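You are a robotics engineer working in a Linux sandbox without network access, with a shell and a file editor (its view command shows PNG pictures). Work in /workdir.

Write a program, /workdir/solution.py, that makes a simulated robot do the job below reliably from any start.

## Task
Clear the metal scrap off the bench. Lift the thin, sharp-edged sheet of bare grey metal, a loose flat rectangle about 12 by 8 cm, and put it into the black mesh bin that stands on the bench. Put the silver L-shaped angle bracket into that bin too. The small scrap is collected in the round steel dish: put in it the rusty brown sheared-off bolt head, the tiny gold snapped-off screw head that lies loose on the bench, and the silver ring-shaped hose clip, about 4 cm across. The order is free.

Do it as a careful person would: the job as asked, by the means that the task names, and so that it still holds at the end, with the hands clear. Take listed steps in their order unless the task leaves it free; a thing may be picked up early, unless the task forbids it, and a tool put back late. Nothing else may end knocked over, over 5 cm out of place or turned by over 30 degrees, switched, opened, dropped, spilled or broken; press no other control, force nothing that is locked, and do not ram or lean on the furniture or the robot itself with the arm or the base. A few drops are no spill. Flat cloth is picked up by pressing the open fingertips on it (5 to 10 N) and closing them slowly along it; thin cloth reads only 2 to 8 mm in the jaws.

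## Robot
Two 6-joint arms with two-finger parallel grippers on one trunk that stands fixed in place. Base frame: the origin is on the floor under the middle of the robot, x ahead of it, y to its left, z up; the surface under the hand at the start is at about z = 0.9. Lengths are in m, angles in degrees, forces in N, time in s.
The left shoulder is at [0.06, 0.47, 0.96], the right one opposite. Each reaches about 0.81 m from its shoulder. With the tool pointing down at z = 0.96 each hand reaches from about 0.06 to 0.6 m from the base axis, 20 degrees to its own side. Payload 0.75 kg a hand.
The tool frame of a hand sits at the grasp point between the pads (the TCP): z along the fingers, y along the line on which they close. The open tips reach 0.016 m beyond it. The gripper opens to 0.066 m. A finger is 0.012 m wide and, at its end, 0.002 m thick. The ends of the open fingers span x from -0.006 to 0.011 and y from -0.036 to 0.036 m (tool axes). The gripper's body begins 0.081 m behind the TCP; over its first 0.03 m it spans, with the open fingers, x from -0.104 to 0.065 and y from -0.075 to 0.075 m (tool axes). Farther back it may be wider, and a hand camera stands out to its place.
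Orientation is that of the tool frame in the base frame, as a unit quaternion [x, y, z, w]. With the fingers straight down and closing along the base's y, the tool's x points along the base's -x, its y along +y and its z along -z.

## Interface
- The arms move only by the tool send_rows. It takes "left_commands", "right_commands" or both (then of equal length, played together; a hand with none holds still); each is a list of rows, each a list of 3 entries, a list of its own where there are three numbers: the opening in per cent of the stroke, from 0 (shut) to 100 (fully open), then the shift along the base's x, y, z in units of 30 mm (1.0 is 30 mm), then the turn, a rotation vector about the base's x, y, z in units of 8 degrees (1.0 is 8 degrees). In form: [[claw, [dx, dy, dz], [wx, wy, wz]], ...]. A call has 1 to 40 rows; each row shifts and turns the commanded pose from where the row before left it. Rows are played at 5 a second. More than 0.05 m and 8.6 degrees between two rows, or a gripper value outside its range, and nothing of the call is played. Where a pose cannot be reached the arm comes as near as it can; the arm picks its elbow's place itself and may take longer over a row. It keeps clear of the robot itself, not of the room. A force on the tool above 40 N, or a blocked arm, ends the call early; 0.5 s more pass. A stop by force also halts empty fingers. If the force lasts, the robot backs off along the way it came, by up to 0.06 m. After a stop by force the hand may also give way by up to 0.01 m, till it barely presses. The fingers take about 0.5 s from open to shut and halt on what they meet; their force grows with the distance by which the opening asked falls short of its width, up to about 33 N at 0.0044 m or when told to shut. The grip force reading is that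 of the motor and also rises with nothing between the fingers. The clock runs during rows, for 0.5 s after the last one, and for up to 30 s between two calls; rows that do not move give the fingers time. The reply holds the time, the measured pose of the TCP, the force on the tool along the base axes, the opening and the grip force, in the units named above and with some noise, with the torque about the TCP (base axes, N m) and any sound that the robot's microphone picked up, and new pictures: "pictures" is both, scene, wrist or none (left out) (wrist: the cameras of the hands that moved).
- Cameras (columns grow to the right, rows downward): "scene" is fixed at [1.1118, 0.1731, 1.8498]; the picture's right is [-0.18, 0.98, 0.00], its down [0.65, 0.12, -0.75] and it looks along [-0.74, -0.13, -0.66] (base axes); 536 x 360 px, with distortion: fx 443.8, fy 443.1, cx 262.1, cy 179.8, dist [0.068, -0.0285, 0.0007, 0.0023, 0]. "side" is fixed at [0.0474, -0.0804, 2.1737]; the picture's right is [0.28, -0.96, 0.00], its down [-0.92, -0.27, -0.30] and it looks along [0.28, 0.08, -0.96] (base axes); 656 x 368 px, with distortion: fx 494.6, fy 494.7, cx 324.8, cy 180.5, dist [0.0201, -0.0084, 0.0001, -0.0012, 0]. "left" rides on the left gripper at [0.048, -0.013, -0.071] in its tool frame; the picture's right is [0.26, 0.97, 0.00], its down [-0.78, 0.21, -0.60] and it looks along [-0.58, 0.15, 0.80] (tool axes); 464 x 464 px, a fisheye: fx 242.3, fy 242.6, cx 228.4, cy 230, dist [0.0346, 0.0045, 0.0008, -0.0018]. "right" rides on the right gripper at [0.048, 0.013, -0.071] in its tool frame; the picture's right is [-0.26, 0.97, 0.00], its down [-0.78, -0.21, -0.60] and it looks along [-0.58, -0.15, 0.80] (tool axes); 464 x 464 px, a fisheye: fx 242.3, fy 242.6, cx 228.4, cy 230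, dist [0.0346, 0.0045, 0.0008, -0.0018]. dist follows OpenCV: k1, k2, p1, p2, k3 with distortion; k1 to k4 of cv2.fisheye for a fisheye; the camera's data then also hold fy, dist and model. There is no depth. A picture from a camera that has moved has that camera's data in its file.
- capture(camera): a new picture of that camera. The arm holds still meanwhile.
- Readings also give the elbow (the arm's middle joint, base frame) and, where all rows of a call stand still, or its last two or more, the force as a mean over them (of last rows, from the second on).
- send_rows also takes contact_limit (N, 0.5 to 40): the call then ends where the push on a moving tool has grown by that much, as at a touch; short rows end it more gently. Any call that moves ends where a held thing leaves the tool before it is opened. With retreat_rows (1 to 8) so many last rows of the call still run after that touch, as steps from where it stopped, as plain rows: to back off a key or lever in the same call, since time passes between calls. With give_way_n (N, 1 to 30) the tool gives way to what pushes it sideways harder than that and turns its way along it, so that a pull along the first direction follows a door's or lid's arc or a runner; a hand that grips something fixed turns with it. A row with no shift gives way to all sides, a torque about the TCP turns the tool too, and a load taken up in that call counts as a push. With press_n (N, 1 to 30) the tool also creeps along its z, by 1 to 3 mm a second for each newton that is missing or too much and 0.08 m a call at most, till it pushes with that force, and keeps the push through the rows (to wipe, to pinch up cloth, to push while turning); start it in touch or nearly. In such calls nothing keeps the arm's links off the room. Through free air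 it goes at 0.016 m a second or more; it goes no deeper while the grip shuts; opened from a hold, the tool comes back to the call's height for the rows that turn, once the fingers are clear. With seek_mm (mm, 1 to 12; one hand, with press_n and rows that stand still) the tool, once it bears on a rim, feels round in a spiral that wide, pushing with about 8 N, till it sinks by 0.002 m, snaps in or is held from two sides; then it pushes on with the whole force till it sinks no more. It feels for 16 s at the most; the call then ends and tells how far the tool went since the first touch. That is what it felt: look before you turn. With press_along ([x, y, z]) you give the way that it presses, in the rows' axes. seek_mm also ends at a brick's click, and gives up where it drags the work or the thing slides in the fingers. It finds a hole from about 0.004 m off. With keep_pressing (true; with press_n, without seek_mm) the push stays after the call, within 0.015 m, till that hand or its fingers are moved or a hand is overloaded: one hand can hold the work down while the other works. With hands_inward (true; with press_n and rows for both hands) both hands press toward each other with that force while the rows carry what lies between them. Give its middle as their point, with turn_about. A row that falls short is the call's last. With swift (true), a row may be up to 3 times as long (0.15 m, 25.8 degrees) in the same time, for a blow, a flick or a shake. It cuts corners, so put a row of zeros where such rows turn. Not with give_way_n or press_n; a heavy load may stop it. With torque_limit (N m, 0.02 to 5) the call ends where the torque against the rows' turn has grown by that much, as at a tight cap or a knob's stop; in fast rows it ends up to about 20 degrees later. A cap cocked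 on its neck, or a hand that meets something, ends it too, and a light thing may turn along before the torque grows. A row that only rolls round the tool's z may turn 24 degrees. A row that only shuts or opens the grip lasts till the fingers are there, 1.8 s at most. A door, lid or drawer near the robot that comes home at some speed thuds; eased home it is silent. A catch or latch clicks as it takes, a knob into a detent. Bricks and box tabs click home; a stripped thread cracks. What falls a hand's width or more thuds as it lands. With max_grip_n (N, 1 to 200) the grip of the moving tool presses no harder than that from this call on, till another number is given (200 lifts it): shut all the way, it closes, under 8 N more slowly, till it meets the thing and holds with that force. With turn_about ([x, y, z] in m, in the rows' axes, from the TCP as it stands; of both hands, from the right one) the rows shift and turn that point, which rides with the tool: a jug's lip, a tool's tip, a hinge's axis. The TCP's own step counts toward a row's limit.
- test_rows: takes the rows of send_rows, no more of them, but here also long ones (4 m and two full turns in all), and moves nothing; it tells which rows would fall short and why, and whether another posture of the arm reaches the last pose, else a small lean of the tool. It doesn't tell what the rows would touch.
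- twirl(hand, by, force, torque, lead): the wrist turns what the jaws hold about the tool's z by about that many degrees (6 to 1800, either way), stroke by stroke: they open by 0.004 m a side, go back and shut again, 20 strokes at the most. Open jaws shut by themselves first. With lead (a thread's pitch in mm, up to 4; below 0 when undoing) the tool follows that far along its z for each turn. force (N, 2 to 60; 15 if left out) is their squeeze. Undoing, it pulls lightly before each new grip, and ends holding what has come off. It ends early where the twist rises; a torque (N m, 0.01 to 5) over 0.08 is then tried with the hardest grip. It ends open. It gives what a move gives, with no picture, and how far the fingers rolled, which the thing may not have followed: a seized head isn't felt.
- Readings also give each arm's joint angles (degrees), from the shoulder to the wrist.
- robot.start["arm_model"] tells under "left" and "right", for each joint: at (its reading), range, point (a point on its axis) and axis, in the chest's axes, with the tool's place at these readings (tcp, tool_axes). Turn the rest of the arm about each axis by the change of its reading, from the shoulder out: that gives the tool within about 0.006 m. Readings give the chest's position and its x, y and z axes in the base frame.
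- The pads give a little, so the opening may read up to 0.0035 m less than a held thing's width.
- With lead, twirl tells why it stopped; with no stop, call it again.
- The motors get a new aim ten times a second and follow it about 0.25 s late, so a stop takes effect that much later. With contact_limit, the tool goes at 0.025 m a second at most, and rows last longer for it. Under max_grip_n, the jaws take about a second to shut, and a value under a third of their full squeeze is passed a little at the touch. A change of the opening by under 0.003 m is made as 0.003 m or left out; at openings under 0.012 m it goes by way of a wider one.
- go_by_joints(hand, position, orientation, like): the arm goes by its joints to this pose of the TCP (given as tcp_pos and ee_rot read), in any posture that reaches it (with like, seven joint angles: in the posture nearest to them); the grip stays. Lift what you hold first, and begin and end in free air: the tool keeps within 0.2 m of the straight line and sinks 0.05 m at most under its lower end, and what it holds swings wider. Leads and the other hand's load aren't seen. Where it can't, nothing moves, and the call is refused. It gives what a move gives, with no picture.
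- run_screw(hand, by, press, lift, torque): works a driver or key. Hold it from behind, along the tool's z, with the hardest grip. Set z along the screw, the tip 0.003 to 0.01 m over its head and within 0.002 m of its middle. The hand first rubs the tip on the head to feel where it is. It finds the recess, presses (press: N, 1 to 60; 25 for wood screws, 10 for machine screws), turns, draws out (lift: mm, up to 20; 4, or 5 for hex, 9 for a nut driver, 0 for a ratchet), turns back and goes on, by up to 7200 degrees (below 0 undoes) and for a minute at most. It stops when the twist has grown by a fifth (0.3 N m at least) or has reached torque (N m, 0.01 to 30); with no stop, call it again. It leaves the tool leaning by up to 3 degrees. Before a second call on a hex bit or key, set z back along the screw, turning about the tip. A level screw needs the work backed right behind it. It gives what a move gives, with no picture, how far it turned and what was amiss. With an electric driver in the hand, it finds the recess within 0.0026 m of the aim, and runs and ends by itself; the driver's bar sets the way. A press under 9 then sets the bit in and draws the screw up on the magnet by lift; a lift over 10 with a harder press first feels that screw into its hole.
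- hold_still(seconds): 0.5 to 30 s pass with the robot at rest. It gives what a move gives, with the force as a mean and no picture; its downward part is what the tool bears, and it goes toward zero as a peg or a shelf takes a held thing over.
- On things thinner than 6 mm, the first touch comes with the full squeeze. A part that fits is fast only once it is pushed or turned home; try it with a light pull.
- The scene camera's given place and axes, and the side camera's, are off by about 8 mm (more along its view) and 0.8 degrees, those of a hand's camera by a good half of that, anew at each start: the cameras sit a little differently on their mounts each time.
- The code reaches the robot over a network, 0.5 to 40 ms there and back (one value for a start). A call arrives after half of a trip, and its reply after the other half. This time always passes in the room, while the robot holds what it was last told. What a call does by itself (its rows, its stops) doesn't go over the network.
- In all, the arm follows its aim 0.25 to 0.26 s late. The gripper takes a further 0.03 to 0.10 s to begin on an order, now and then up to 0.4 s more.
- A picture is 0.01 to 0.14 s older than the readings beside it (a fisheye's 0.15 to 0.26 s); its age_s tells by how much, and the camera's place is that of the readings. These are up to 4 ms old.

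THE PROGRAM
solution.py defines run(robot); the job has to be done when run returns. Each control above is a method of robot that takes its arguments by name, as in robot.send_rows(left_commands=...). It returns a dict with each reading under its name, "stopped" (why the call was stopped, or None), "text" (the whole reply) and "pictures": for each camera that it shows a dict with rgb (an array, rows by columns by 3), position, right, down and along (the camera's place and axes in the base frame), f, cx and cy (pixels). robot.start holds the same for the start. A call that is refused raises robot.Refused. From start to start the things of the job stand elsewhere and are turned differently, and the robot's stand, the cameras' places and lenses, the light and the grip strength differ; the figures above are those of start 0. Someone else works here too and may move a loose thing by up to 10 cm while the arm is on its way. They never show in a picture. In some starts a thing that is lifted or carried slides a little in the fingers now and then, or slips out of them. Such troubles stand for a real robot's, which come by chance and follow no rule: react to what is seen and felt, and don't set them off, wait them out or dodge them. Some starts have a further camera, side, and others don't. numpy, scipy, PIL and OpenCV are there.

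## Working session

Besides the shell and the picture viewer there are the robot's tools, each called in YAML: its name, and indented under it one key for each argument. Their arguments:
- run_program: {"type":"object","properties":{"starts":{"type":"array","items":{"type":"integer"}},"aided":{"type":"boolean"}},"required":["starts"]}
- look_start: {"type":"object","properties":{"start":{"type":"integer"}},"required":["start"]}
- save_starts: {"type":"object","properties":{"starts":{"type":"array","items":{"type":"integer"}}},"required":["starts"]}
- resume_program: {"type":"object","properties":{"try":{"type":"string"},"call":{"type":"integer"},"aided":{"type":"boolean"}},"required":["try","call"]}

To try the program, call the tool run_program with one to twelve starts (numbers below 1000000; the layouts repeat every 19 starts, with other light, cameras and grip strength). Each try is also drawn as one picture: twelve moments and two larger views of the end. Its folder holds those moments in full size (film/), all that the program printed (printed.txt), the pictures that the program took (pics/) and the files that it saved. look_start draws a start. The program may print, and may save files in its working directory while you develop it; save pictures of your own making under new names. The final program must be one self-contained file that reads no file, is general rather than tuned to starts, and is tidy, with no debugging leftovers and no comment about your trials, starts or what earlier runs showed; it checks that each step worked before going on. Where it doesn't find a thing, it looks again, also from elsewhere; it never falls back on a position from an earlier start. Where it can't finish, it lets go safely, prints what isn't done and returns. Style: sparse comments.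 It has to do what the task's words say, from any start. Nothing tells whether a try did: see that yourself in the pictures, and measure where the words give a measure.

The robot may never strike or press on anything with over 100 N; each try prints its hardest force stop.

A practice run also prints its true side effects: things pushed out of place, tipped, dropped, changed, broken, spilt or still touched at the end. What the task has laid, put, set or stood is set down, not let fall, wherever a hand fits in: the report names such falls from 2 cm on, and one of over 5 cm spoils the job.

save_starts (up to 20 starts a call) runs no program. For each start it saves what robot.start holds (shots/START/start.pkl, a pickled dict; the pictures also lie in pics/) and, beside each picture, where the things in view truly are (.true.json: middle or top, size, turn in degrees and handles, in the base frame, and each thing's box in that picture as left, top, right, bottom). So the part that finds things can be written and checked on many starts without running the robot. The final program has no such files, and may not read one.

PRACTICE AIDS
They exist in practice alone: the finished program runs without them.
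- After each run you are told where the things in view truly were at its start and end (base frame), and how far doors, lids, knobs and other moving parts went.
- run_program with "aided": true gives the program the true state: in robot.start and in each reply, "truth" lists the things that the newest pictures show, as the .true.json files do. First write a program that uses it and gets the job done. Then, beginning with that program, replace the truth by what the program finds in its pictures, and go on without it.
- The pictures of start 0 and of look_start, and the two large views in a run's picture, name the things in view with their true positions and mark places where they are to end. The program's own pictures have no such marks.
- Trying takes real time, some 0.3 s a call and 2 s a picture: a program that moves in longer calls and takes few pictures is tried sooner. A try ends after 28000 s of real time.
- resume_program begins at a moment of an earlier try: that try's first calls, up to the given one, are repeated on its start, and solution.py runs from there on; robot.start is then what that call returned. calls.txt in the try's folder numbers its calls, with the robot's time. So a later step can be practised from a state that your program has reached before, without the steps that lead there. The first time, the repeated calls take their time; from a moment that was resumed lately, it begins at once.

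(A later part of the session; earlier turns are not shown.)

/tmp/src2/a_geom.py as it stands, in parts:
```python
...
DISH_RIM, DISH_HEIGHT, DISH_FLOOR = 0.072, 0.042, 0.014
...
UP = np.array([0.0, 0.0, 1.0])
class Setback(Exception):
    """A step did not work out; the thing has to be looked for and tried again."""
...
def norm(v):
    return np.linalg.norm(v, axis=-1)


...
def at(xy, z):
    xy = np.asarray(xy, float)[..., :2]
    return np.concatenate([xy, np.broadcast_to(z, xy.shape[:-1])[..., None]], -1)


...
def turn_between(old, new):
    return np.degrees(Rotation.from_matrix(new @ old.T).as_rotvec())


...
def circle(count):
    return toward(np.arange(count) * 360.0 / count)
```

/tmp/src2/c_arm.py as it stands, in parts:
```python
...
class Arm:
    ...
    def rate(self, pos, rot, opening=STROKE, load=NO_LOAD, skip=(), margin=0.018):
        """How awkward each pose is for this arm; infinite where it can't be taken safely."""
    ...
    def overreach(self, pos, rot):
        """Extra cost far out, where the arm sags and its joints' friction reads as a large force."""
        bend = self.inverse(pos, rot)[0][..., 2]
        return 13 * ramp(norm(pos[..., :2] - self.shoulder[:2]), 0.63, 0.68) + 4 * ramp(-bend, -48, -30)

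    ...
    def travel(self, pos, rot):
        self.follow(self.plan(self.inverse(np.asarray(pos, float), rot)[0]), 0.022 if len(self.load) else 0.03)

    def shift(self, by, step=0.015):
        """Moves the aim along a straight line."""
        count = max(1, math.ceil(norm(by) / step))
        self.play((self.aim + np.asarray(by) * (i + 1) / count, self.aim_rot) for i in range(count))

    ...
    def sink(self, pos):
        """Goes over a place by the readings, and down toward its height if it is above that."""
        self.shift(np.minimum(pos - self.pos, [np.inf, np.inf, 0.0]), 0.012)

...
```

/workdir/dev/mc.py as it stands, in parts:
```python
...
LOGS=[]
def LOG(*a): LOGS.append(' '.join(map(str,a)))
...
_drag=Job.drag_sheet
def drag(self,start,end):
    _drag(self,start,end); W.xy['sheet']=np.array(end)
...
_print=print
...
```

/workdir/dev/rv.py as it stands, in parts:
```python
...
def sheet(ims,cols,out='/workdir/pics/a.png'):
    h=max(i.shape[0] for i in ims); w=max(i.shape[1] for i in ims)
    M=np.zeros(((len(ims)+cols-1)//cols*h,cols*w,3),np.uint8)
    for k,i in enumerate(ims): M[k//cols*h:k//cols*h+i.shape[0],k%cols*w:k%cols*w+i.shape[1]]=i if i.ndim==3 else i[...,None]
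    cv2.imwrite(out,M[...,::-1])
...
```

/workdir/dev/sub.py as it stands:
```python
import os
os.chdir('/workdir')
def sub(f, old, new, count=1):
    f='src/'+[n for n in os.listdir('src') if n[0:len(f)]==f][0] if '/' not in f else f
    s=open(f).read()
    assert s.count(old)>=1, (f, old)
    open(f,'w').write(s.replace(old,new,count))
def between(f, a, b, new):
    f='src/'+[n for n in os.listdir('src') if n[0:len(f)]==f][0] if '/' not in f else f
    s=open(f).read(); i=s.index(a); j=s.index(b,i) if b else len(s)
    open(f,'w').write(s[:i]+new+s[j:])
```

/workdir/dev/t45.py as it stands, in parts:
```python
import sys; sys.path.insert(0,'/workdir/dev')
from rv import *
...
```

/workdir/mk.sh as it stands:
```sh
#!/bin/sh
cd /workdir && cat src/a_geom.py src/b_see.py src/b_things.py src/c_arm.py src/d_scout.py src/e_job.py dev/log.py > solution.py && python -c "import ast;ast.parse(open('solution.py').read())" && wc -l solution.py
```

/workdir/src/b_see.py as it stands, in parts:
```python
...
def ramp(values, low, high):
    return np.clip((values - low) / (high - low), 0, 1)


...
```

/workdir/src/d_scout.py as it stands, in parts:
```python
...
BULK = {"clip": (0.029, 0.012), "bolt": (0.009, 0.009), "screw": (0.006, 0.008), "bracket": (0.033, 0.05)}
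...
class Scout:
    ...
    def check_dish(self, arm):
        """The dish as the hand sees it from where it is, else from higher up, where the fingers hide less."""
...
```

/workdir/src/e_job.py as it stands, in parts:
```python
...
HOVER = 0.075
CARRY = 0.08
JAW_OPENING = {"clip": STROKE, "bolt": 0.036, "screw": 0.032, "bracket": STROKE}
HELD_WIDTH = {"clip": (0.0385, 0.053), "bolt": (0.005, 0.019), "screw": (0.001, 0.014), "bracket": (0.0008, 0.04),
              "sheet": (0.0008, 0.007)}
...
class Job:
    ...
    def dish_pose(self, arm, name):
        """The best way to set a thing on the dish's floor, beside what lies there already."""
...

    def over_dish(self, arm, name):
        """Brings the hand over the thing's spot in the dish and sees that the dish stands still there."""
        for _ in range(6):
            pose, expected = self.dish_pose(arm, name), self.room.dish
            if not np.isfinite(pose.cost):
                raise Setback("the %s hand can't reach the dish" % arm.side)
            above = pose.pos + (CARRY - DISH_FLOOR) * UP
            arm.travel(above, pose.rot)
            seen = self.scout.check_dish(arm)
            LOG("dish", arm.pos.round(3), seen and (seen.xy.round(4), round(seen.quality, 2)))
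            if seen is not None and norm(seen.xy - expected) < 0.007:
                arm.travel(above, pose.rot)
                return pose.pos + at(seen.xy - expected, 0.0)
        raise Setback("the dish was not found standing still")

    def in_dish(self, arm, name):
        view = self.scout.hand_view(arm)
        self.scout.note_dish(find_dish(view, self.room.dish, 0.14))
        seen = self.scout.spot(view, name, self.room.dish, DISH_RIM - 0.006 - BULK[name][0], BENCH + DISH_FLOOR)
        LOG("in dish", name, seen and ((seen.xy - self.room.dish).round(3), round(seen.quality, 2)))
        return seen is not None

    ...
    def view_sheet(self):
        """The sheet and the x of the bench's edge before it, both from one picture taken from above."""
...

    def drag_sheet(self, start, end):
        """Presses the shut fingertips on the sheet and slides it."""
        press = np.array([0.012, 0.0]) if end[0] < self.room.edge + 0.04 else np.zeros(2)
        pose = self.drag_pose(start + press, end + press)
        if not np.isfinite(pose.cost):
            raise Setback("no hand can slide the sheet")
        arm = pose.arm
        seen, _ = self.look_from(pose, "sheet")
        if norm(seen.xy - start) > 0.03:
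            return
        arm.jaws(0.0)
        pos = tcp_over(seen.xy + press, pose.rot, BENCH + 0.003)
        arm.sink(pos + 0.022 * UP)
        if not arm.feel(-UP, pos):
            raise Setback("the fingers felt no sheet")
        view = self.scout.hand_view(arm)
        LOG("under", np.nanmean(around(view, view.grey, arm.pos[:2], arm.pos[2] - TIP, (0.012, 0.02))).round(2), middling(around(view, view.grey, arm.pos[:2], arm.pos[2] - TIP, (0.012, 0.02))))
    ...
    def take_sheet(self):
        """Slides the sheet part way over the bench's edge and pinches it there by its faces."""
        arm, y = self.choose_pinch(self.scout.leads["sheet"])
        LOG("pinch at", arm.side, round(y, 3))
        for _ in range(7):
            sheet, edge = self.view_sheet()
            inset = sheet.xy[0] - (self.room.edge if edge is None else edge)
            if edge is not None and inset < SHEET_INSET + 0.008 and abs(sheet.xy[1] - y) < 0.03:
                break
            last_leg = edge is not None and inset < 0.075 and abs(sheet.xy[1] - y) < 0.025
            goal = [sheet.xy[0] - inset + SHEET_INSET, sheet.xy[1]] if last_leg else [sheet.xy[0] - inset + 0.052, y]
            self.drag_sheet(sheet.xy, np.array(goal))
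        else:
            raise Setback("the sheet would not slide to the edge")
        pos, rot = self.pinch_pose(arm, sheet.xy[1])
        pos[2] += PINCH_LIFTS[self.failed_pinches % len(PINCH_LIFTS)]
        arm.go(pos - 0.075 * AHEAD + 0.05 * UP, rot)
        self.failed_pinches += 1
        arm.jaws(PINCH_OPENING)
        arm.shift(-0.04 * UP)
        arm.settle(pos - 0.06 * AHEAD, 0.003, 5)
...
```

```bash
cd /workdir && cp -r src dev/src_b && cat > dev/p60.py <<'E'
import sys; sys.path.insert(0,'/workdir/dev')
from sub import *
sub('e', "CARRY = 0.08\n", "CARRY = 0.08\nSKIM = DISH_HEIGHT + 0.015\n")
between('e', "    def over_dish(self, arm, name):", "    def in_dish(self, arm, name):", '''    def gate_to(self, arm, name, pos, rot):
        """The handiest place beside the dish from which a level line leads to a pose; failing that, the pose's own."""
        gates = at(self.room.dish + (DISH_RIM + BULK[name][0] + 0.035) * circle(24), pos[2])
        way = np.concatenate([np.linspace(gates, pos, 6), [gates + (CARRY - SKIM) * UP]])
        cost = arm.rate(way, np.broadcast_to(rot, way.shape + (3,)), arm.width, arm.load).sum(0) / 3
        cost += arm.overreach(gates, rot) + norm(gates - arm.pos) / 0.04
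        cost += 6 * ramp(self.room.edge + 0.06 - gates[:, 0], 0, 0.03)
        return gates[np.argmin(cost)] if np.isfinite(cost.min()) else pos

    def skim_in(self, arm, name, pos, rot):
        """Carries the thing in just above the rim, so that it hasn't far to fall if it slips."""
        if norm(arm.pos - pos) > 0.04 or norm(turn_between(arm.aim_rot, rot)) > 25:
            gate = self.gate_to(arm, name, pos, rot)
            arm.travel(gate + (CARRY - SKIM) * UP, rot)
            LOG("gate", gate.round(3), arm.pos.round(3), self.room.dish.round(3))
            arm.sink(gate)
        elif norm(turn_between(arm.aim_rot, rot)) > 1:
            arm.travel(arm.aim, rot)
        for _ in range(9):
            left = pos - arm.pos
            LOG("skim", round(norm(arm.pos[:2] - self.room.dish), 3), (left * 1e3).round(1), arm.force)
            if norm(left) < 0.004:
                break
            arm.shift(at(left * 0.03 / max(norm(left), 0.03), left[2]))

    def over_dish(self, arm, name):
        """Brings the hand over the thing's spot in the dish and sees that the dish stands still there."""
        for _ in range(6):
            pose, expected = self.dish_pose(arm, name), self.room.dish
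            if not np.isfinite(pose.cost):
                raise Setback("the %s hand can't reach the dish" % arm.side)
            above = pose.pos + (SKIM - DISH_FLOOR) * UP
            self.skim_in(arm, name, above, pose.rot)
            seen = self.scout.check_dish(arm)
            LOG("dish", arm.pos.round(3), seen and (seen.xy.round(4), round(seen.quality, 2)))
            if seen is not None and norm(seen.xy - expected) < 0.007:
                self.skim_in(arm, name, above, pose.rot)
                return pose.pos + at(seen.xy - expected, 0.0)
        raise Setback("the dish was not found standing still")

''')
sub('e', "    def drag_sheet(self, start, end):\n        \"\"\"Presses the shut fingertips on the sheet and slides it.\"\"\"",
         "    def drag_sheet(self, start, end, leeway):\n        \"\"\"Presses the shut fingertips on the sheet and slides it, unless it shows too far from its start.\"\"\"")
sub('e', "if norm(seen.xy - start) > 0.03:", "if norm(seen.xy - start) > leeway:")
sub('e', "        for _ in range(7):\n            sheet, edge = self.view_sheet()", "        last_seen = np.inf\n        for _ in range(7):\n            sheet, edge = self.view_sheet()")
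sub('e', "            self.drag_sheet(sheet.xy, np.array(goal))\n",
 "            lies_still, last_seen = norm(sheet.xy - last_seen) < 0.01, sheet.xy\n            self.drag_sheet(sheet.xy, np.array(goal), 0.06 if lies_still else 0.03)\n")
E
python dev/p60.py && ./mk.sh && sed -n 1,200p dev/mc.py
```

```text
1762 solution.py
"""Kinematic stand-in: runs the job's planning on true places, with one thing moved."""
import pickle,json,glob,sys,time,os,numpy as np
os.environ['OMP_NUM_THREADS']='1'
SRC=os.environ.get('SRC','/workdir/src/')
src=''.join(open(SRC+f).read() for f in('a_geom.py','b_see.py','b_things.py','c_arm.py','d_scout.py','e_job.py'))
LOGS=[]
def LOG(*a): LOGS.append(' '.join(map(str,a)))
exec(src)
np.set_printoptions(suppress=True,linewidth=200,precision=3)
NAMES=dict(sheet='box cover plate',bin='waste paper basket',bracket='angle bracket',bolt='sheared bolt head',dish='steel parts dish',screw='snapped screw head',clip='hose clip')
RAD=dict(sheet=0.06,bin=0.112,bracket=0.03,bolt=0.009,dish=0.072,screw=0.006,clip=0.027)
class R: pass
class V:
    hand=None; grey=None
    def __init__(s): s.pos=np.zeros(3)
def load(k):
    T={}
    for f in glob.glob(f'/workdir/shots/{k}/pics/*.true.json'):
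        d=json.load(open(f)); d=d if isinstance(d,list) else d['things']
        for t in d:
            for a,n in NAMES.items():
                if t['name']==n: T[a]=t
    return T
W=None
class World: pass
def sight(n):
    s=Sighting(V,W.xy[n],1.0,W.yaw[n],W.lie if n=='bracket' else None); s.doubt=0.005; return s
def play(self,poses,**o):
    for pos,rot in list(poses):
        pos=self.unstretched(pos,rot); self.pos=self.aim=np.array(pos); self.rot=self.aim_rot=rot
        W.rows+=1
        q=self.inverse(self.pos,rot)[0]
        g=self.gaps(q)[0]
        if g<W.gap[0]: W.gap=(g,W.doing)
        over=max((self.LIMITS[:,0]-q).max(),(q-self.LIMITS[:,1]).max())
        if over>W.over[0]: W.over=(over,W.doing)
    if self.claw>0 and not len(self.load) and W.held and W.held[0] is self:
        _,n,local=W.held; W.xy[n]=(self.pos+self.rot@local)[:2]; W.yaw[n]+=bearing(self.rot[:,1])-W.by; W.held=None
    if self.claw>0 or not W.held: self.width=self.claw/100*STROKE
Arm.play=play
def feel(self,way,expected,early=0.012,late=0.014):
    self.shift(expected-self.pos); return True
Arm.feel=feel
def shut(self,gently):
    self.claw=0.0; n=W.doing
    W.held=(self,n,(at(W.xy[n],BENCH+0.005)-self.pos)@self.rot); W.by=bearing(self.rot[:,1])
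    self.width=dict(clip=0.04,bolt=0.012,screw=0.009,bracket=0.0016,sheet=0.0016)[n]
Arm.shut=shut
def begin(self):
    self.room.bin=W.xy['bin'].copy(); self.room.dish=W.xy['dish'].copy(); self.room.edge=W.edge
Scout.begin=begin
def search(self,names,looks=14):
    for n in names:
        if self.leads[n] is None and not inside(n): self.set_lead(n,sight(n))
def inside(n):
    c='dish' if n in('clip','bolt','screw') else 'bin'
    return norm(W.xy[n]-W.xy[c])<RAD[c]-0.01
Scout.search=search
Scout.hand_view=lambda s,a,p=None:V()
Scout.bin_moved=lambda s:False
Scout.scan=lambda s,a,v,names:search(s,names)
Scout.spot=lambda s,v,n,near,span,floor=BENCH:sight(n)
def steady(self,arm,n):
    s=sight(n); self.set_lead(n,s); return s,V()
Scout.steady=steady
def shows(self,arm,pos,rot,pts):
    view=FIRST[arm.side]; from_pos,from_rot,_=view.hand
    return np.isfinite(view.sample(view.clear,from_pos+(pts-pos[...,None,:])@rot@from_rot.T))
Scout.shows=shows
def find_dish(v,near,span): return sight('dish')
def find_edge(*a): return W.edge,0,1
def around(*a): return np.ones(3)
_drag=Job.drag_sheet
def drag(self,start,end):
    _drag(self,start,end); W.xy['sheet']=np.array(end)
Job.drag_sheet=drag
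_clear=Job.clear
def clear(self,n):
    W.doing=n; _clear(self,n)
Job.clear=clear
_print=print
def print(*a): W.said.append(' '.join(map(str,a)).replace('Setback: ',''))
START=pickle.load(open('/workdir/shots/0/start.pkl','rb'))
r=R(); r.start=START; j=Job(r)
FIRST={a.side:View(START['pictures'][a.side],j.room,None,(a.pos,a.rot,a.width)) for a in j.arms}
TT={k:load(k) for k in range(19)}
def case(k,moved,seed,shift=None):
    global W
    W=World(); T=TT[k]; rng=np.random.default_rng(seed); LOGS.clear()
    W.xy={n:np.array(T[n]['centre'][:2]) for n in T}; W.edge=T['sheet']['centre'][0]-0.13
    W.yaw={n:T[n].get('yaw',T[n].get('turn',0))+{'clip':-90}.get(n,0) for n in T}; W.lie='flat'
    W.held=None; W.gap=(1,None); W.over=(-99,None); W.said=[]; W.rows=0; W.doing=None
    d=np.zeros(2)
    if shift is not None: d=np.array(shift); W.xy[moved]=W.xy[moved]+d
    elif moved:
        for _ in range(200):
            d=rng.uniform(0.04,0.1)*toward(rng.uniform(0,360)); p=W.xy[moved]+d
            if p[0]>W.edge+min(RAD[moved],0.04 if moved=='sheet' else 1)+0.003 and all(norm(p-W.xy[n])>RAD[n]+RAD[moved]+0.008 for n in T if n!=moved): break
        W.xy[moved]=p
        if moved in('clip','bracket','sheet'): W.yaw[moved]+=rng.uniform(-30,30)
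    W.xy['bin']=W.xy['bin']+rng.normal(0,0.007,2)
    at0=W.xy[moved].copy() if moved else None
    t0=time.time(); job=Job(r)
    with np.errstate(invalid='ignore'): job.work()
    missing=[n for n in FINDERS if n not in job.done or not inside(n)]
    W.job=job
    relays=[l.split()[2] for l in LOGS if l.startswith('hand over')]
    crash=[l for l in LOGS if l.startswith('CRASH')]
    return f"{'FAIL' if missing else 'ok  '} L{k} {moved} s{seed} d{d} at{at0} miss{missing} relays{relays} gap{W.gap[0]:.3f}/{W.gap[1]} over{W.over[0]:.0f}/{W.over[1]} t{time.time()-t0:.0f} {sorted(set(W.said))} {crash[:1] or ''}"
if __name__=='__main__':
    things=sys.argv[1].split(','); seeds=range(*map(int,sys.argv[2].split(':')))
    ks=list(map(int,sys.argv[3].split(','))) if sys.argv[3:] else range(19)
    for seed in seeds:
        for k in ks:
            for m in things:
                _print(case(k,None if m=='none' else m,seed*100+k),flush=True)
```

```bash
cd /workdir && python - <<'E'
import sys; sys.path.insert(0,'/workdir/dev')
from sub import *
sub('e', "if norm(arm.pos - pos) > 0.04 or", "if norm(arm.pos - pos) > 0.05 or")
sub('dev/mc.py', "def drag(self,start,end):\n    _drag(self,start,end);", "def drag(self,start,end,*a):\n    _drag(self,start,end,*a);")
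sub('dev/mc.py', "    crash=[l", "    gates=[l for l in LOGS if l.startswith('gate')]\n    if os.environ.get('G'): _print('\\n'.join(gates))\n    crash=[l")
E
./mk.sh; nproc; (for ks in 0,1,2,3,4 5,6,7,8,9 10,11,12,13,14 15,16,17,18; do G=1 timeout 560 python dev/mc.py none,dish 0:1 $ks > /tmp/mc_$ks.txt 2>&1 & done; wait); cat /tmp/mc_*,*.txt | grep -v "^gate" | cut -c1-200
```

```text
1762 solution.py
2
ok   L0 None s0 d[0. 0.] atNone miss[] relays[] gap0.031/bracket over-13/sheet t6 ['The bracket is off the bench, but its arrival could not be confirmed.', 'The sheet is off the bench, but its arrival
ok   L0 dish s0 d[-0.01   0.078] at[0.474 0.193] miss[] relays[] gap0.031/bracket over-13/sheet t7 ['The bracket is off the bench, but its arrival could not be confirmed.', 'The sheet is off the bench
ok   L1 None s1 d[0. 0.] atNone miss[] relays[] gap0.034/sheet over-13/sheet t6 ['The bracket is off the bench, but its arrival could not be confirmed.', 'The sheet is off the bench, but its arrival c
ok   L1 dish s1 d[ 0.067 -0.022] at[0.525 0.24 ] miss[] relays[] gap0.034/sheet over-13/sheet t7 ['The bracket is off the bench, but its arrival could not be confirmed.', 'The sheet is off the bench, 
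ok   L2 None s2 d[0. 0.] atNone miss[] relays[] gap0.038/sheet over-13/sheet t6 ['The bracket is off the bench, but its arrival could not be confirmed.', 'The sheet is off the bench, but its arrival c
ok   L2 dish s2 d[-0.017  0.053] at[0.47  0.285] miss[] relays[] gap0.033/sheet over-11/sheet t8 ['The bracket is off the bench, but its arrival could not be confirmed.', 'The sheet is off the bench, 
ok   L3 None s3 d[0. 0.] atNone miss[] relays['bracket'] gap0.033/sheet over-2/screw t11 ['The bracket is off the bench, but its arrival could not be confirmed.', 'The sheet is off the bench, but its 
ok   L3 dish s3 d[0.004 0.045] at[0.506 0.422] miss[] relays['bracket'] gap0.027/screw over-4/screw t11 ['The bracket is off the bench, but its arrival could not be confirmed.', 'The sheet is off the 
ok   L4 None s4 d[0. 0.] atNone miss[] relays[] gap0.015/sheet over-11/sheet t6 ['The bracket is off the bench, but its arrival could not be confirmed.', 'The sheet is off the bench, but its arrival c
ok   L4 dish s4 d[-0.096 -0.007] at[0.453 0.221] miss[] relays[] gap0.030/sheet over-13/sheet t3 ['The bracket is off the bench, but its arrival could not be confirmed.', 'The sheet is off the bench, 
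ok   L10 None s10 d[0. 0.] atNone miss[] relays[] gap0.033/sheet over-5/sheet t8 ['The bracket is off the bench, but its arrival could not be confirmed.', 'The sheet is off the bench, but its arrival 
ok   L10 dish s10 d[0.026 0.094] at[0.518 0.432] miss[] relays[] gap0.033/sheet over-5/sheet t7 ['The bracket is off the bench, but its arrival could not be confirmed.', 'The sheet is off the bench, b
ok   L11 None s11 d[0. 0.] atNone miss[] relays['bracket'] gap0.033/sheet over-4/bracket t8 ['The bracket is off the bench, but its arrival could not be confirmed.', 'The sheet is off the bench, but i
ok   L11 dish s11 d[-0.048  0.   ] at[0.45  0.458] miss[] relays['bracket'] gap0.031/bracket over-4/bracket t6 ['The bracket is off the bench, but its arrival could not be confirmed.', 'The sheet is o
ok   L12 None s12 d[0. 0.] atNone miss[] relays[] gap0.033/sheet over-6/sheet t5 ['The bracket is off the bench, but its arrival could not be confirmed.', 'The sheet is off the bench, but its arrival 
ok   L12 dish s12 d[ 0.052 -0.018] at[0.507 0.176] miss[] relays[] gap0.033/sheet over-2/sheet t5 ['The bracket is off the bench, but its arrival could not be confirmed.', 'The sheet is off the bench,
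ok   L13 None s13 d[0. 0.] atNone miss[] relays['screw'] gap0.034/sheet over-4/screw t8 ['The bracket is off the bench, but its arrival could not be confirmed.', 'The sheet is off the bench, but its a
ok   L13 dish s13 d[ 0.056 -0.072] at[0.587 0.161] miss[] relays['screw'] gap0.042/bracket over-4/screw t8 ['The bracket is off the bench, but its arrival could not be confirmed.', 'The sheet is off t
ok   L14 None s14 d[0. 0.] atNone miss[] relays[] gap0.033/sheet over-13/sheet t5 ['The bracket is off the bench, but its arrival could not be confirmed.', 'The sheet is off the bench, but its arrival
ok   L14 dish s14 d[-0.058  0.069] at[0.44  0.222] miss[] relays[] gap0.033/sheet over-13/sheet t4 ['The bracket is off the bench, but its arrival could not be confirmed.', 'The sheet is off the bench
ok   L15 None s15 d[0. 0.] atNone miss[] relays[] gap0.033/sheet over-13/sheet t5 ['The bracket is off the bench, but its arrival could not be confirmed.', 'The sheet is off the bench, but its arrival
ok   L15 dish s15 d[ 0.033 -0.075] at[0.51  0.141] miss[] relays[] gap0.033/sheet over-11/bolt t5 ['The bracket is off the bench, but its arrival could not be confirmed.', 'The sheet is off the bench,
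ok   L16 None s16 d[0. 0.] atNone miss[] relays[] gap0.033/sheet over-8/sheet t4 ['The bracket is off the bench, but its arrival could not be confirmed.', 'The sheet is off the bench, but its arrival 
ok   L16 dish s16 d[-0.026  0.037] at[0.51  0.221] miss[] relays[] gap0.038/sheet over-13/sheet t6 ['The bracket is off the bench, but its arrival could not be confirmed.', 'The sheet is off the bench
ok   L17 None s17 d[0. 0.] atNone miss[] relays['bracket'] gap0.033/sheet over-4/screw t7 ['The bracket is off the bench, but its arrival could not be confirmed.', 'The sheet is off the bench, but its
ok   L17 dish s17 d[-0.05  -0.042] at[0.491 0.291] miss[] relays['bracket'] gap0.037/bracket over-5/sheet t7 ['The bracket is off the bench, but its arrival could not be confirmed.', 'The sheet is off
ok   L18 None s18 d[0. 0.] atNone miss[] relays['bracket'] gap0.038/sheet over-4/bracket t10 ['The bracket is off the bench, but its arrival could not be confirmed.', 'The sheet is off the bench, but 
ok   L18 dish s18 d[-0.013 -0.063] at[0.487 0.307] miss[] relays['bracket'] gap0.034/sheet over-4/bracket t10 ['The bracket is off the bench, but its arrival could not be confirmed.', 'The sheet is of
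ok   L5 None s5 d[0. 0.] atNone miss[] relays[] gap0.025/sheet over-13/sheet t7 ['The bracket is off the bench, but its arrival could not be confirmed.', 'The sheet is off the bench, but its arrival c
ok   L5 dish s5 d[ 0.031 -0.083] at[0.552 0.126] miss[] relays[] gap0.027/sheet over-13/sheet t6 ['The bracket is off the bench, but its arrival could not be confirmed.', 'The sheet is off the bench, 
ok   L6 None s6 d[0. 0.] atNone miss[] relays[] gap0.034/sheet over-13/sheet t5 ['The bracket is off the bench, but its arrival could not be confirmed.', 'The sheet is off the bench, but its arrival c
ok   L6 dish s6 d[0.058 0.056] at[0.557 0.299] miss[] relays[] gap0.038/sheet over-13/sheet t5 ['The bracket is off the bench, but its arrival could not be confirmed.', 'The sheet is off the bench, bu
ok   L7 None s7 d[0. 0.] atNone miss[] relays['bracket'] gap0.041/bracket over-10/sheet t8 ['The bracket is off the bench, but its arrival could not be confirmed.', 'The sheet is off the bench, but it
ok   L7 dish s7 d[ 0.062 -0.047] at[0.548 0.372] miss[] relays[] gap0.041/bracket over-10/sheet t5 ['The bracket is off the bench, but its arrival could not be confirmed.', 'The sheet is off the bench
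ok   L8 None s8 d[0. 0.] atNone miss[] relays[] gap0.023/sheet over-13/sheet t10 ['The bracket is off the bench, but its arrival could not be confirmed.', 'The sheet is off the bench, but its arrival 
ok   L8 dish s8 d[ 0.059 -0.005] at[0.51  0.294] miss[] relays[] gap0.030/sheet over-13/sheet t10 ['The bracket is off the bench, but its arrival could not be confirmed.', 'The sheet is off the bench,
ok   L9 None s9 d[0. 0.] atNone miss[] relays['screw'] gap0.033/sheet over-2/sheet t7 ['The bracket is off the bench, but its arrival could not be confirmed.', 'The sheet is off the bench, but its arr
ok   L9 dish s9 d[-0.021  0.09 ] at[0.454 0.224] miss[] relays['screw'] gap0.033/sheet over-9/screw t6 ['The bracket is off the bench, but its arrival could not be confirmed.', 'The sheet is off the b
```

run_program:
  starts: [517,518,519,520,521,522,523,524,525,526,527,528]

```text
start 517: the program ran to its end; ended at 433 s after 344 calls; force stops 0; side effects: none; picture: runs/032_start517/film.png
truly, at the start (base frame, m): box cover plate middle [0.43, -0.37, 0.901], turned -90.0 degrees; waste paper basket middle [0.556, -0.174, 1.045], turned 3.0 degrees; angle bracket middle [0.513, -0.444, 0.925], turned 41.0 degrees; sheared bolt head middle [0.449, 0.072, 0.905], turned -77.0 degrees; steel parts dish middle [0.549, 0.228, 0.921], turned 11.0 degrees; snapped screw head middle [0.333, 0.007, 0.904], turned -24.0 degrees; hose clip middle [0.367, 0.071, 0.906], turned 179.0 degrees
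truly, at the end (base frame, m): box cover plate middle [0.527, -0.155, 0.931], turned -130.0 degrees; waste paper basket middle [0.556, -0.174, 1.045], turned 2.0 degrees; angle bracket middle [0.596, -0.108, 0.929], turned 58.0 degrees; sheared bolt head middle [0.521, 0.246, 0.919], turned -88.0 degrees; steel parts dish middle [0.549, 0.227, 0.921], turned 12.0 degrees; snapped screw head middle [0.521, 0.201, 0.918], turned 37.0 degrees; hose clip middle [0.562, 0.229, 0.92], turned -113.0 degrees
truly, parts that move: purple case lid turns from 0 (shut) to 191 (open) degrees: 190.6 at the start, 190.6 to 190.6 on the way, 190.6 at the end; clear bit cover turns from 0 (shut) to 200 (open) degrees: 200 at the start, 200 to 200 on the way, 200 at the end; gauge spindle turns from 0 (shut) to 122 (open) degrees: 0 at the start, 0 to 0 on the way, 0 at the end; red peak hand turns from 0 (shut) to 124 (open) degrees: 0 at the start, 0 to 0 on the way, 0 at the end
All the scrap is cleared.

start 518: the program ran to its end; ended at 429 s after 338 calls; force stops 0; side effects: none; picture: runs/032_start518/film.png
truly, at the start (base frame, m): box cover plate middle [0.43, -0.37, 0.901], turned -90.0 degrees; waste paper basket middle [0.568, -0.16, 1.045], turned -89.0 degrees; angle bracket middle [0.533, -0.491, 0.925], turned 1.0 degrees; sheared bolt head middle [0.404, 0.293, 0.905], turned -124.0 degrees; steel parts dish middle [0.521, 0.209, 0.921], turned -174.0 degrees; snapped screw head middle [0.353, -0.026, 0.904], turned 13.0 degrees; hose clip middle [0.342, 0.093, 0.906], turned 15.0 degrees
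truly, at the end (base frame, m): box cover plate middle [0.597, -0.172, 0.905], turned 172.0 degrees; waste paper basket middle [0.569, -0.161, 1.045], turned -89.0 degrees; angle bracket middle [0.519, -0.111, 0.921], turned 136.0 degrees; sheared bolt head middle [0.498, 0.23, 0.919], turned -104.0 degrees; steel parts dish middle [0.521, 0.21, 0.921], turned -174.0 degrees; snapped screw head middle [0.501, 0.198, 0.918], turned -15.0 degrees; hose clip middle [0.555, 0.212, 0.92], turned 69.0 degrees
truly, parts that move: purple case lid turns from 0 (shut) to 191 (open) degrees: 190.6 at the start, 190.6 to 190.6 on the way, 190.6 at the end; clear bit cover turns from 0 (shut) to 200 (open) degrees: 200 at the start, 200 to 200 on the way, 200 at the end; gauge spindle turns from 0 (shut) to 122 (open) degrees: 0 at the start, 0 to 0 on the way, 0 at the end; red peak hand turns from 0 (shut) to 124 (open) degrees: 0 at the start, 0 to 0 on the way, 0 at the end
All the scrap is cleared.

start 519: the program ran to its end; ended at 521 s after 419 calls; force stops 0; side effects: none; picture: runs/032_start519/film.png
truly, at the start (base frame, m): box cover plate middle [0.38, -0.32, 0.901], turned -90.0 degrees; waste paper basket middle [0.53, -0.1, 1.045], turned -90.0 degrees; angle bracket middle [0.451, -0.339, 0.925], turned -162.0 degrees; sheared bolt head middle [0.382, 0.31, 0.905], turned 115.0 degrees; steel parts dish middle [0.499, 0.243, 0.921], turned -166.0 degrees; snapped screw head middle [0.261, -0.039, 0.904], turned 114.0 degrees; hose clip middle [0.37, 0.224, 0.906], turned -1.0 degrees
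truly, at the end (base frame, m): box cover plate middle [0.525, -0.136, 0.905], turned 86.0 degrees; waste paper basket middle [0.529, -0.104, 1.045], turned -90.0 degrees; angle bracket middle [0.532, -0.033, 0.929], turned 45.0 degrees; sheared bolt head middle [0.471, 0.265, 0.919], turned 94.0 degrees; steel parts dish middle [0.499, 0.245, 0.921], turned -165.0 degrees; snapped screw head middle [0.474, 0.221, 0.918], turned 136.0 degrees; hose clip middle [0.53, 0.251, 0.92], turned 112.0 degrees
truly, parts that move: purple case lid turns from 0 (shut) to 191 (open) degrees: 190.6 at the start, 190.6 to 190.6 on the way, 190.6 at the end; clear bit cover turns from 0 (shut) to 200 (open) degrees: 200 at the start, 200 to 200 on the way, 200 at the end; red peak hand turns from 0 (shut) to 124 (open) degrees: 0 at the start, 0 to 0 on the way, 0 at the end; gauge spindle turns from 0 (shut) to 122 (open) degrees: 0 at the start, 0 to 0 on the way, 0 at the end
All the scrap is cleared.

start 520: the program ran to its end; ended at 479 s after 372 calls; force stops 0; side effects: none; picture: runs/032_start520/film.png
truly, at the start (base frame, m): box cover plate middle [0.38, -0.12, 0.901], turned -90.0 degrees; waste paper basket middle [0.539, 0.08, 1.045], turned 86.0 degrees; angle bracket middle [0.478, -0.267, 0.925], turned 53.0 degrees; sheared bolt head middle [0.328, 0.363, 0.905], turned -74.0 degrees; steel parts dish middle [0.486, 0.419, 0.921], turned 78.0 degrees; snapped screw head middle [0.257, 0.205, 0.904], turned 16.0 degrees; hose clip middle [0.341, 0.175, 0.906], turned -48.0 degrees; ten millimetre washer middle [0.57, -0.615, 0.901], turned -65.0 degrees; ten millimetre nut middle [0.6, -0.565, 0.904], turned -90.0 degrees
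truly, at the end (base frame, m): box cover plate middle [0.566, 0.093, 0.905], turned 43.0 degrees; waste paper basket middle [0.537, 0.083, 1.045], turned 86.0 degrees; angle bracket middle [0.509, 0.144, 0.921], turned 171.0 degrees; steel parts dish middle [0.486, 0.419, 0.921], turned 79.0 degrees; hose clip middle [0.5, 0.418, 0.92], turned -110.0 degrees; ten millimetre washer middle [0.57, -0.615, 0.901], turned -65.0 degrees; ten millimetre nut middle [0.6, -0.565, 0.904], turned -90.0 degrees
truly, parts that move: gauge spindle turns from 0 (shut) to 122 (open) degrees: 0 at the start, 0 to 0 on the way, 0 at the end; red peak hand turns from 0 (shut) to 124 (open) degrees: 0 at the start, 0 to 0 on the way, 0 at the end; clear bit cover turns from 0 (shut) to 200 (open) degrees: 200 at the start, 200 to 200 on the way, 200 at the end; purple case lid turns from 0 (shut) to 191 (open) degrees: 190.6 at the start, 190.6 to 190.6 on the way, 190.6 at the end
Setback: the clip is no longer under the hand.
All the scrap is cleared.

start 521: the program ran to its end; ended at 533 s after 405 calls; force stops 0; side effects: none; picture: runs/032_start521/film.png
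truly, at the start (base frame, m): box cover plate middle [0.38, -0.32, 0.901], turned -90.0 degrees; waste paper basket middle [0.521, -0.111, 1.045], turned -98.0 degrees; angle bracket middle [0.397, -0.435, 0.925], turned -80.0 degrees; sheared bolt head middle [0.326, 0.24, 0.905], turned -19.0 degrees; steel parts dish middle [0.451, 0.299, 0.921], turned -33.0 degrees; snapped screw head middle [0.323, -0.097, 0.904], turned 148.0 degrees; hose clip middle [0.296, -0.002, 0.906], turned -12.0 degrees
truly, at the end (base frame, m): box cover plate middle [0.49, -0.09, 0.905], turned -21.0 degrees; waste paper basket middle [0.514, -0.11, 1.045], turned -97.0 degrees; angle bracket middle [0.569, -0.112, 0.929], turned 68.0 degrees; sheared bolt head middle [0.426, 0.32, 0.919], turned -32.0 degrees; steel parts dish middle [0.45, 0.3, 0.921], turned -35.0 degrees; snapped screw head middle [0.428, 0.281, 0.918], turned 14.0 degrees; hose clip middle [0.473, 0.301, 0.92], turned 72.0 degrees
truly, parts that move: gauge spindle turns from 0 (shut) to 122 (open) degrees: 0 at the start, 0 to 0 on the way, 0 at the end; purple case lid turns from 0 (shut) to 191 (open) degrees: 190.6 at the start, 190.6 to 190.6 on the way, 190.6 at the end; clear bit cover turns from 0 (shut) to 200 (open) degrees: 200 at the start, 200 to 200 on the way, 200 at the end
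Setback: the screw is no longer under the hand.
Setback: the screw is not where it was seen.
All the scrap is cleared.

start 522: the program ran to its end; ended at 541 s after 426 calls; force stops 0; side effects: none; picture: runs/032_start522/film.png
truly, at the start (base frame, m): box cover plate middle [0.38, -0.42, 0.901], turned -90.0 degrees; waste paper basket middle [0.532, -0.16, 1.045], turned 82.0 degrees; angle bracket middle [0.406, -0.555, 0.925], turned 7.0 degrees; sheared bolt head middle [0.289, 0.234, 0.905], turned 71.0 degrees; steel parts dish middle [0.475, 0.134, 0.921], turned 87.0 degrees; snapped screw head middle [0.29, -0.191, 0.904], turned -30.0 degrees; hose clip middle [0.342, 0.077, 0.906], turned 50.0 degrees
truly, at the end (base frame, m): box cover plate middle [0.555, -0.143, 0.908], turned -95.0 degrees; waste paper basket middle [0.533, -0.159, 1.045], turned 82.0 degrees; angle bracket middle [0.582, -0.144, 0.929], turned 172.0 degrees; sheared bolt head middle [0.449, 0.154, 0.919], turned 84.0 degrees; steel parts dish middle [0.475, 0.134, 0.921], turned 88.0 degrees; snapped screw head middle [0.452, 0.119, 0.918], turned -59.0 degrees; hose clip middle [0.492, 0.13, 0.92], turned -108.0 degrees
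truly, parts that move: purple case lid turns from 0 (shut) to 191 (open) degrees: 190.6 at the start, 190.6 to 190.6 on the way, 190.6 at the end; clear bit cover turns from 0 (shut) to 200 (open) degrees: 200 at the start, 200 to 200 on the way, 200 at the end; shaft clip slides from 0 (shut) to 2 (open) mm: -0 at the start, -0 to -0 on the way, -0 at the end
Setback: the left arm did not get there (stopped in row 6 (left hand): the held thing left the tool; the commanded pose is now the measured one).
Setback: the clip is no longer under the hand.
All the scrap is cleared.

start 523: the program ran to its end; ended at 439 s after 350 calls; force stops 0; side effects: none; picture: runs/032_start523/film.png
truly, at the start (base frame, m): box cover plate middle [0.38, -0.12, 0.901], turned -90.0 degrees; waste paper basket middle [0.511, 0.094, 1.045], turned 93.0 degrees; angle bracket middle [0.496, -0.237, 0.925], turned -6.0 degrees; sheared bolt head middle [0.32, 0.368, 0.905], turned -12.0 degrees; steel parts dish middle [0.492, 0.338, 0.921], turned -163.0 degrees; snapped screw head middle [0.354, 0.178, 0.904], turned 77.0 degrees; hose clip middle [0.279, 0.28, 0.906], turned 117.0 degrees; ten millimetre washer middle [0.57, -0.615, 0.901], turned -65.0 degrees; ten millimetre nut middle [0.6, -0.565, 0.904], turned -90.0 degrees
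truly, at the end (base frame, m): box cover plate middle [0.482, 0.087, 0.905], turned -117.0 degrees; waste paper basket middle [0.51, 0.092, 1.045], turned 94.0 degrees; angle bracket middle [0.563, 0.059, 0.921], turned 141.0 degrees; sheared bolt head middle [0.46, 0.328, 0.919], turned 49.0 degrees; steel parts dish middle [0.494, 0.336, 0.921], turned -164.0 degrees; hose clip middle [0.512, 0.354, 0.92], turned 149.0 degrees; ten millimetre washer middle [0.57, -0.615, 0.901], turned -65.0 degrees; ten millimetre nut middle [0.6, -0.565, 0.904], turned -90.0 degrees
truly, parts that move: clear bit cover turns from 0 (shut) to 200 (open) degrees: 200 at the start, 200 to 200 on the way, 200 at the end; purple case lid turns from 0 (shut) to 191 (open) degrees: 190.6 at the start, 190.6 to 190.6 on the way, 190.6 at the end; gauge spindle turns from 0 (shut) to 122 (open) degrees: 0 at the start, 0 to 0 on the way, 0 at the end; red peak hand turns from 0 (shut) to 124 (open) degrees: 0 at the start, 0 to 0 on the way, 0 at the end
All the scrap is cleared.

start 524: the program ran to its end; ended at 732 s after 518 calls; force stops 0; side effects: none; picture: runs/032_start524/film.png
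truly, at the start (base frame, m): box cover plate middle [0.38, -0.12, 0.901], turned -90.0 degrees; waste paper basket middle [0.511, 0.131, 1.045], turned -80.0 degrees; angle bracket middle [0.473, -0.271, 0.925], turned 48.0 degrees; sheared bolt head middle [0.304, 0.375, 0.905], turned -46.0 degrees; steel parts dish middle [0.498, 0.458, 0.921], turned 103.0 degrees; snapped screw head middle [0.34, 0.358, 0.904], turned -8.0 degrees; hose clip middle [0.271, 0.23, 0.906], turned 110.0 degrees; ten millimetre washer middle [0.57, -0.615, 0.901], turned -65.0 degrees; ten millimetre nut middle [0.6, -0.565, 0.904], turned -90.0 degrees
truly, at the end (base frame, m): box cover plate middle [0.482, 0.11, 0.905], turned -142.0 degrees; waste paper basket middle [0.509, 0.13, 1.045], turned -80.0 degrees; angle bracket middle [0.549, 0.183, 0.921], turned 77.0 degrees; sheared bolt head middle [0.471, 0.475, 0.919], turned -38.0 degrees; steel parts dish middle [0.496, 0.456, 0.921], turned 105.0 degrees; hose clip middle [0.509, 0.45, 0.919], turned 107.0 degrees; ten millimetre washer middle [0.57, -0.615, 0.901], turned -65.0 degrees; ten millimetre nut middle [0.6, -0.565, 0.904], turned -90.0 degrees
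truly, parts that move: gauge spindle turns from 0 (shut) to 122 (open) degrees: 0 at the start, 0 to 0 on the way, 0 at the end; red peak hand turns from 0 (shut) to 124 (open) degrees: 0 at the start, 0 to 0 on the way, 0 at the end; clear bit cover turns from 0 (shut) to 200 (open) degrees: 200 at the start, 200 to 200 on the way, 200 at the end; purple case lid turns from 0 (shut) to 191 (open) degrees: 190.6 at the start, 190.6 to 190.6 on the way, 190.6 at the end
Setback: the clip is no longer under the hand.
Setback: the clip is not where it was seen.
Setback: the left arm did not get there (stopped in row 9 (left hand): the held thing left the tool; the commanded pose is now the measured one).
Setback: the left arm did not get there (out of reach).
All the scrap is cleared.

start 525: the program ran to its end; ended at 430 s after 339 calls; force stops 0; side effects: none; picture: runs/032_start525/film.png
truly, at the start (base frame, m): box cover plate middle [0.38, -0.42, 0.901], turned -90.0 degrees; waste paper basket middle [0.53, -0.2, 1.045], turned -90.0 degrees; angle bracket middle [0.405, -0.581, 0.925], turned -41.0 degrees; sheared bolt head middle [0.291, 0.13, 0.905], turned -148.0 degrees; steel parts dish middle [0.455, 0.194, 0.921], turned -39.0 degrees; hose clip middle [0.443, 0.02, 0.906], turned -58.0 degrees
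truly, at the end (base frame, m): box cover plate middle [0.557, -0.207, 0.907], turned 148.0 degrees; waste paper basket middle [0.531, -0.201, 1.045], turned -90.0 degrees; angle bracket middle [0.584, -0.18, 0.929], turned -120.0 degrees; sheared bolt head middle [0.43, 0.213, 0.919], turned -155.0 degrees; steel parts dish middle [0.455, 0.194, 0.921], turned -39.0 degrees; snapped screw head middle [0.429, 0.172, 0.918], turned -92.0 degrees; hose clip middle [0.485, 0.197, 0.92], turned -177.0 degrees
truly, parts that move: purple case lid turns from 0 (shut) to 191 (open) degrees: 190.6 at the start, 190.6 to 190.6 on the way, 190.6 at the end; clear bit cover turns from 0 (shut) to 200 (open) degrees: 200 at the start, 200 to 200 on the way, 200 at the end; shaft clip slides from 0 (shut) to 2 (open) mm: -0 at the start, -0 to -0 on the way, -0 at the end
Setback: the clip is no longer under the hand.
All the scrap is cleared.

start 526: the program ran to its end; ended at 532 s after 424 calls; force stops 0; side effects: none; picture: runs/032_start526/film.png
truly, at the start (base frame, m): box cover plate middle [0.43, -0.37, 0.901], turned -90.0 degrees; waste paper basket middle [0.58, -0.15, 1.045], turned -90.0 degrees; angle bracket middle [0.509, -0.335, 0.925], turned 19.0 degrees; sheared bolt head middle [0.316, 0.213, 0.905], turned 163.0 degrees; steel parts dish middle [0.531, 0.233, 0.921], turned 26.0 degrees; snapped screw head middle [0.415, -0.118, 0.904], turned 166.0 degrees; hose clip middle [0.438, 0.09, 0.906], turned 171.0 degrees
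truly, at the end (base frame, m): box cover plate middle [0.589, -0.128, 0.907], turned -167.0 degrees; waste paper basket middle [0.58, -0.15, 1.045], turned -90.0 degrees; angle bracket middle [0.624, -0.094, 0.929], turned -148.0 degrees; sheared bolt head middle [0.504, 0.25, 0.919], turned 149.0 degrees; steel parts dish middle [0.531, 0.231, 0.921], turned 28.0 degrees; snapped screw head middle [0.505, 0.207, 0.918], turned -149.0 degrees; hose clip middle [0.562, 0.228, 0.92], turned 80.0 degrees
truly, parts that move: purple case lid turns from 0 (shut) to 191 (open) degrees: 190.6 at the start, 190.6 to 190.6 on the way, 190.6 at the end; clear bit cover turns from 0 (shut) to 200 (open) degrees: 200 at the start, 200 to 200 on the way, 200 at the end
Setback: the left arm did not get there (stopped in row 7 (left hand): the held thing left the tool; the commanded pose is now the measured one).
All the scrap is cleared.

start 527: the program ran to its end; ended at 448 s after 364 calls; force stops 0; side effects: none; picture: runs/032_start527/film.png
truly, at the start (base frame, m): box cover plate middle [0.38, -0.32, 0.901], turned -90.0 degrees; waste paper basket middle [0.545, -0.125, 1.045], turned -179.0 degrees; angle bracket middle [0.446, -0.418, 0.925], turned 153.0 degrees; sheared bolt head middle [0.425, 0.326, 0.905], turned -122.0 degrees; steel parts dish middle [0.498, 0.153, 0.921], turned 77.0 degrees; snapped screw head middle [0.362, 0.005, 0.904], turned -59.0 degrees; hose clip middle [0.325, 0.103, 0.906], turned 11.0 degrees
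truly, at the end (base frame, m): box cover plate middle [0.541, -0.093, 0.907], turned -138.0 degrees; waste paper basket middle [0.548, -0.122, 1.045], turned -179.0 degrees; angle bracket middle [0.575, -0.117, 0.929], turned 163.0 degrees; sheared bolt head middle [0.471, 0.172, 0.919], turned -150.0 degrees; steel parts dish middle [0.496, 0.155, 0.921], turned 75.0 degrees; snapped screw head middle [0.467, 0.13, 0.918], turned -8.0 degrees; hose clip middle [0.51, 0.154, 0.92], turned -48.0 degrees
truly, parts that move: purple case lid turns from 0 (shut) to 191 (open) degrees: 190.6 at the start, 190.6 to 190.6 on the way, 190.6 at the end; clear bit cover turns from 0 (shut) to 200 (open) degrees: 200 at the start, 200 to 200 on the way, 200 at the end; gauge spindle turns from 0 (shut) to 122 (open) degrees: 0 at the start, 0 to 0 on the way, 0 at the end; red peak hand turns from 0 (shut) to 124 (open) degrees: 0 at the start, 0 to 0 on the way, 0 at the end
Setback: the clip is no longer under the hand.
Setback: the clip is not where it was seen.
All the scrap is cleared.

start 528: the program ran to its end; ended at 423 s after 343 calls; force stops 0; side effects: none; picture: runs/032_start528/film.png
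truly, at the start (base frame, m): box cover plate middle [0.38, -0.37, 0.901], turned -90.0 degrees; waste paper basket middle [0.533, -0.165, 1.045], turned 86.0 degrees; angle bracket middle [0.469, -0.482, 0.925], turned 89.0 degrees; sheared bolt head middle [0.451, 0.074, 0.905], turned 1.0 degrees; steel parts dish middle [0.477, 0.216, 0.921], turned 11.0 degrees; snapped screw head middle [0.373, 0.014, 0.904], turned -56.0 degrees; hose clip middle [0.281, -0.046, 0.906], turned 100.0 degrees
truly, at the end (base frame, m): box cover plate middle [0.558, -0.183, 0.907], turned -174.0 degrees; waste paper basket middle [0.534, -0.165, 1.045], turned 86.0 degrees; angle bracket middle [0.604, -0.13, 0.929], turned -67.0 degrees; sheared bolt head middle [0.452, 0.237, 0.919], turned -34.0 degrees; steel parts dish middle [0.477, 0.216, 0.921], turned 12.0 degrees; snapped screw head middle [0.454, 0.201, 0.918], turned -72.0 degrees; hose clip middle [0.5, 0.213, 0.92], turned 104.0 degrees
truly, parts that move: purple case lid turns from 0 (shut) to 191 (open) degrees: 190.6 at the start, 190.6 to 190.6 on the way, 190.6 at the end; clear bit cover turns from 0 (shut) to 200 (open) degrees: 200 at the start, 200 to 200 on the way, 200 at the end; gauge spindle turns from 0 (shut) to 122 (open) degrees: 0 at the start, 0 to 0 on the way, 0 at the end; red peak hand turns from 0 (shut) to 124 (open) degrees: 0 at the start, 0 to 0 on the way, 0 at the end
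All the scrap is cleared.
```

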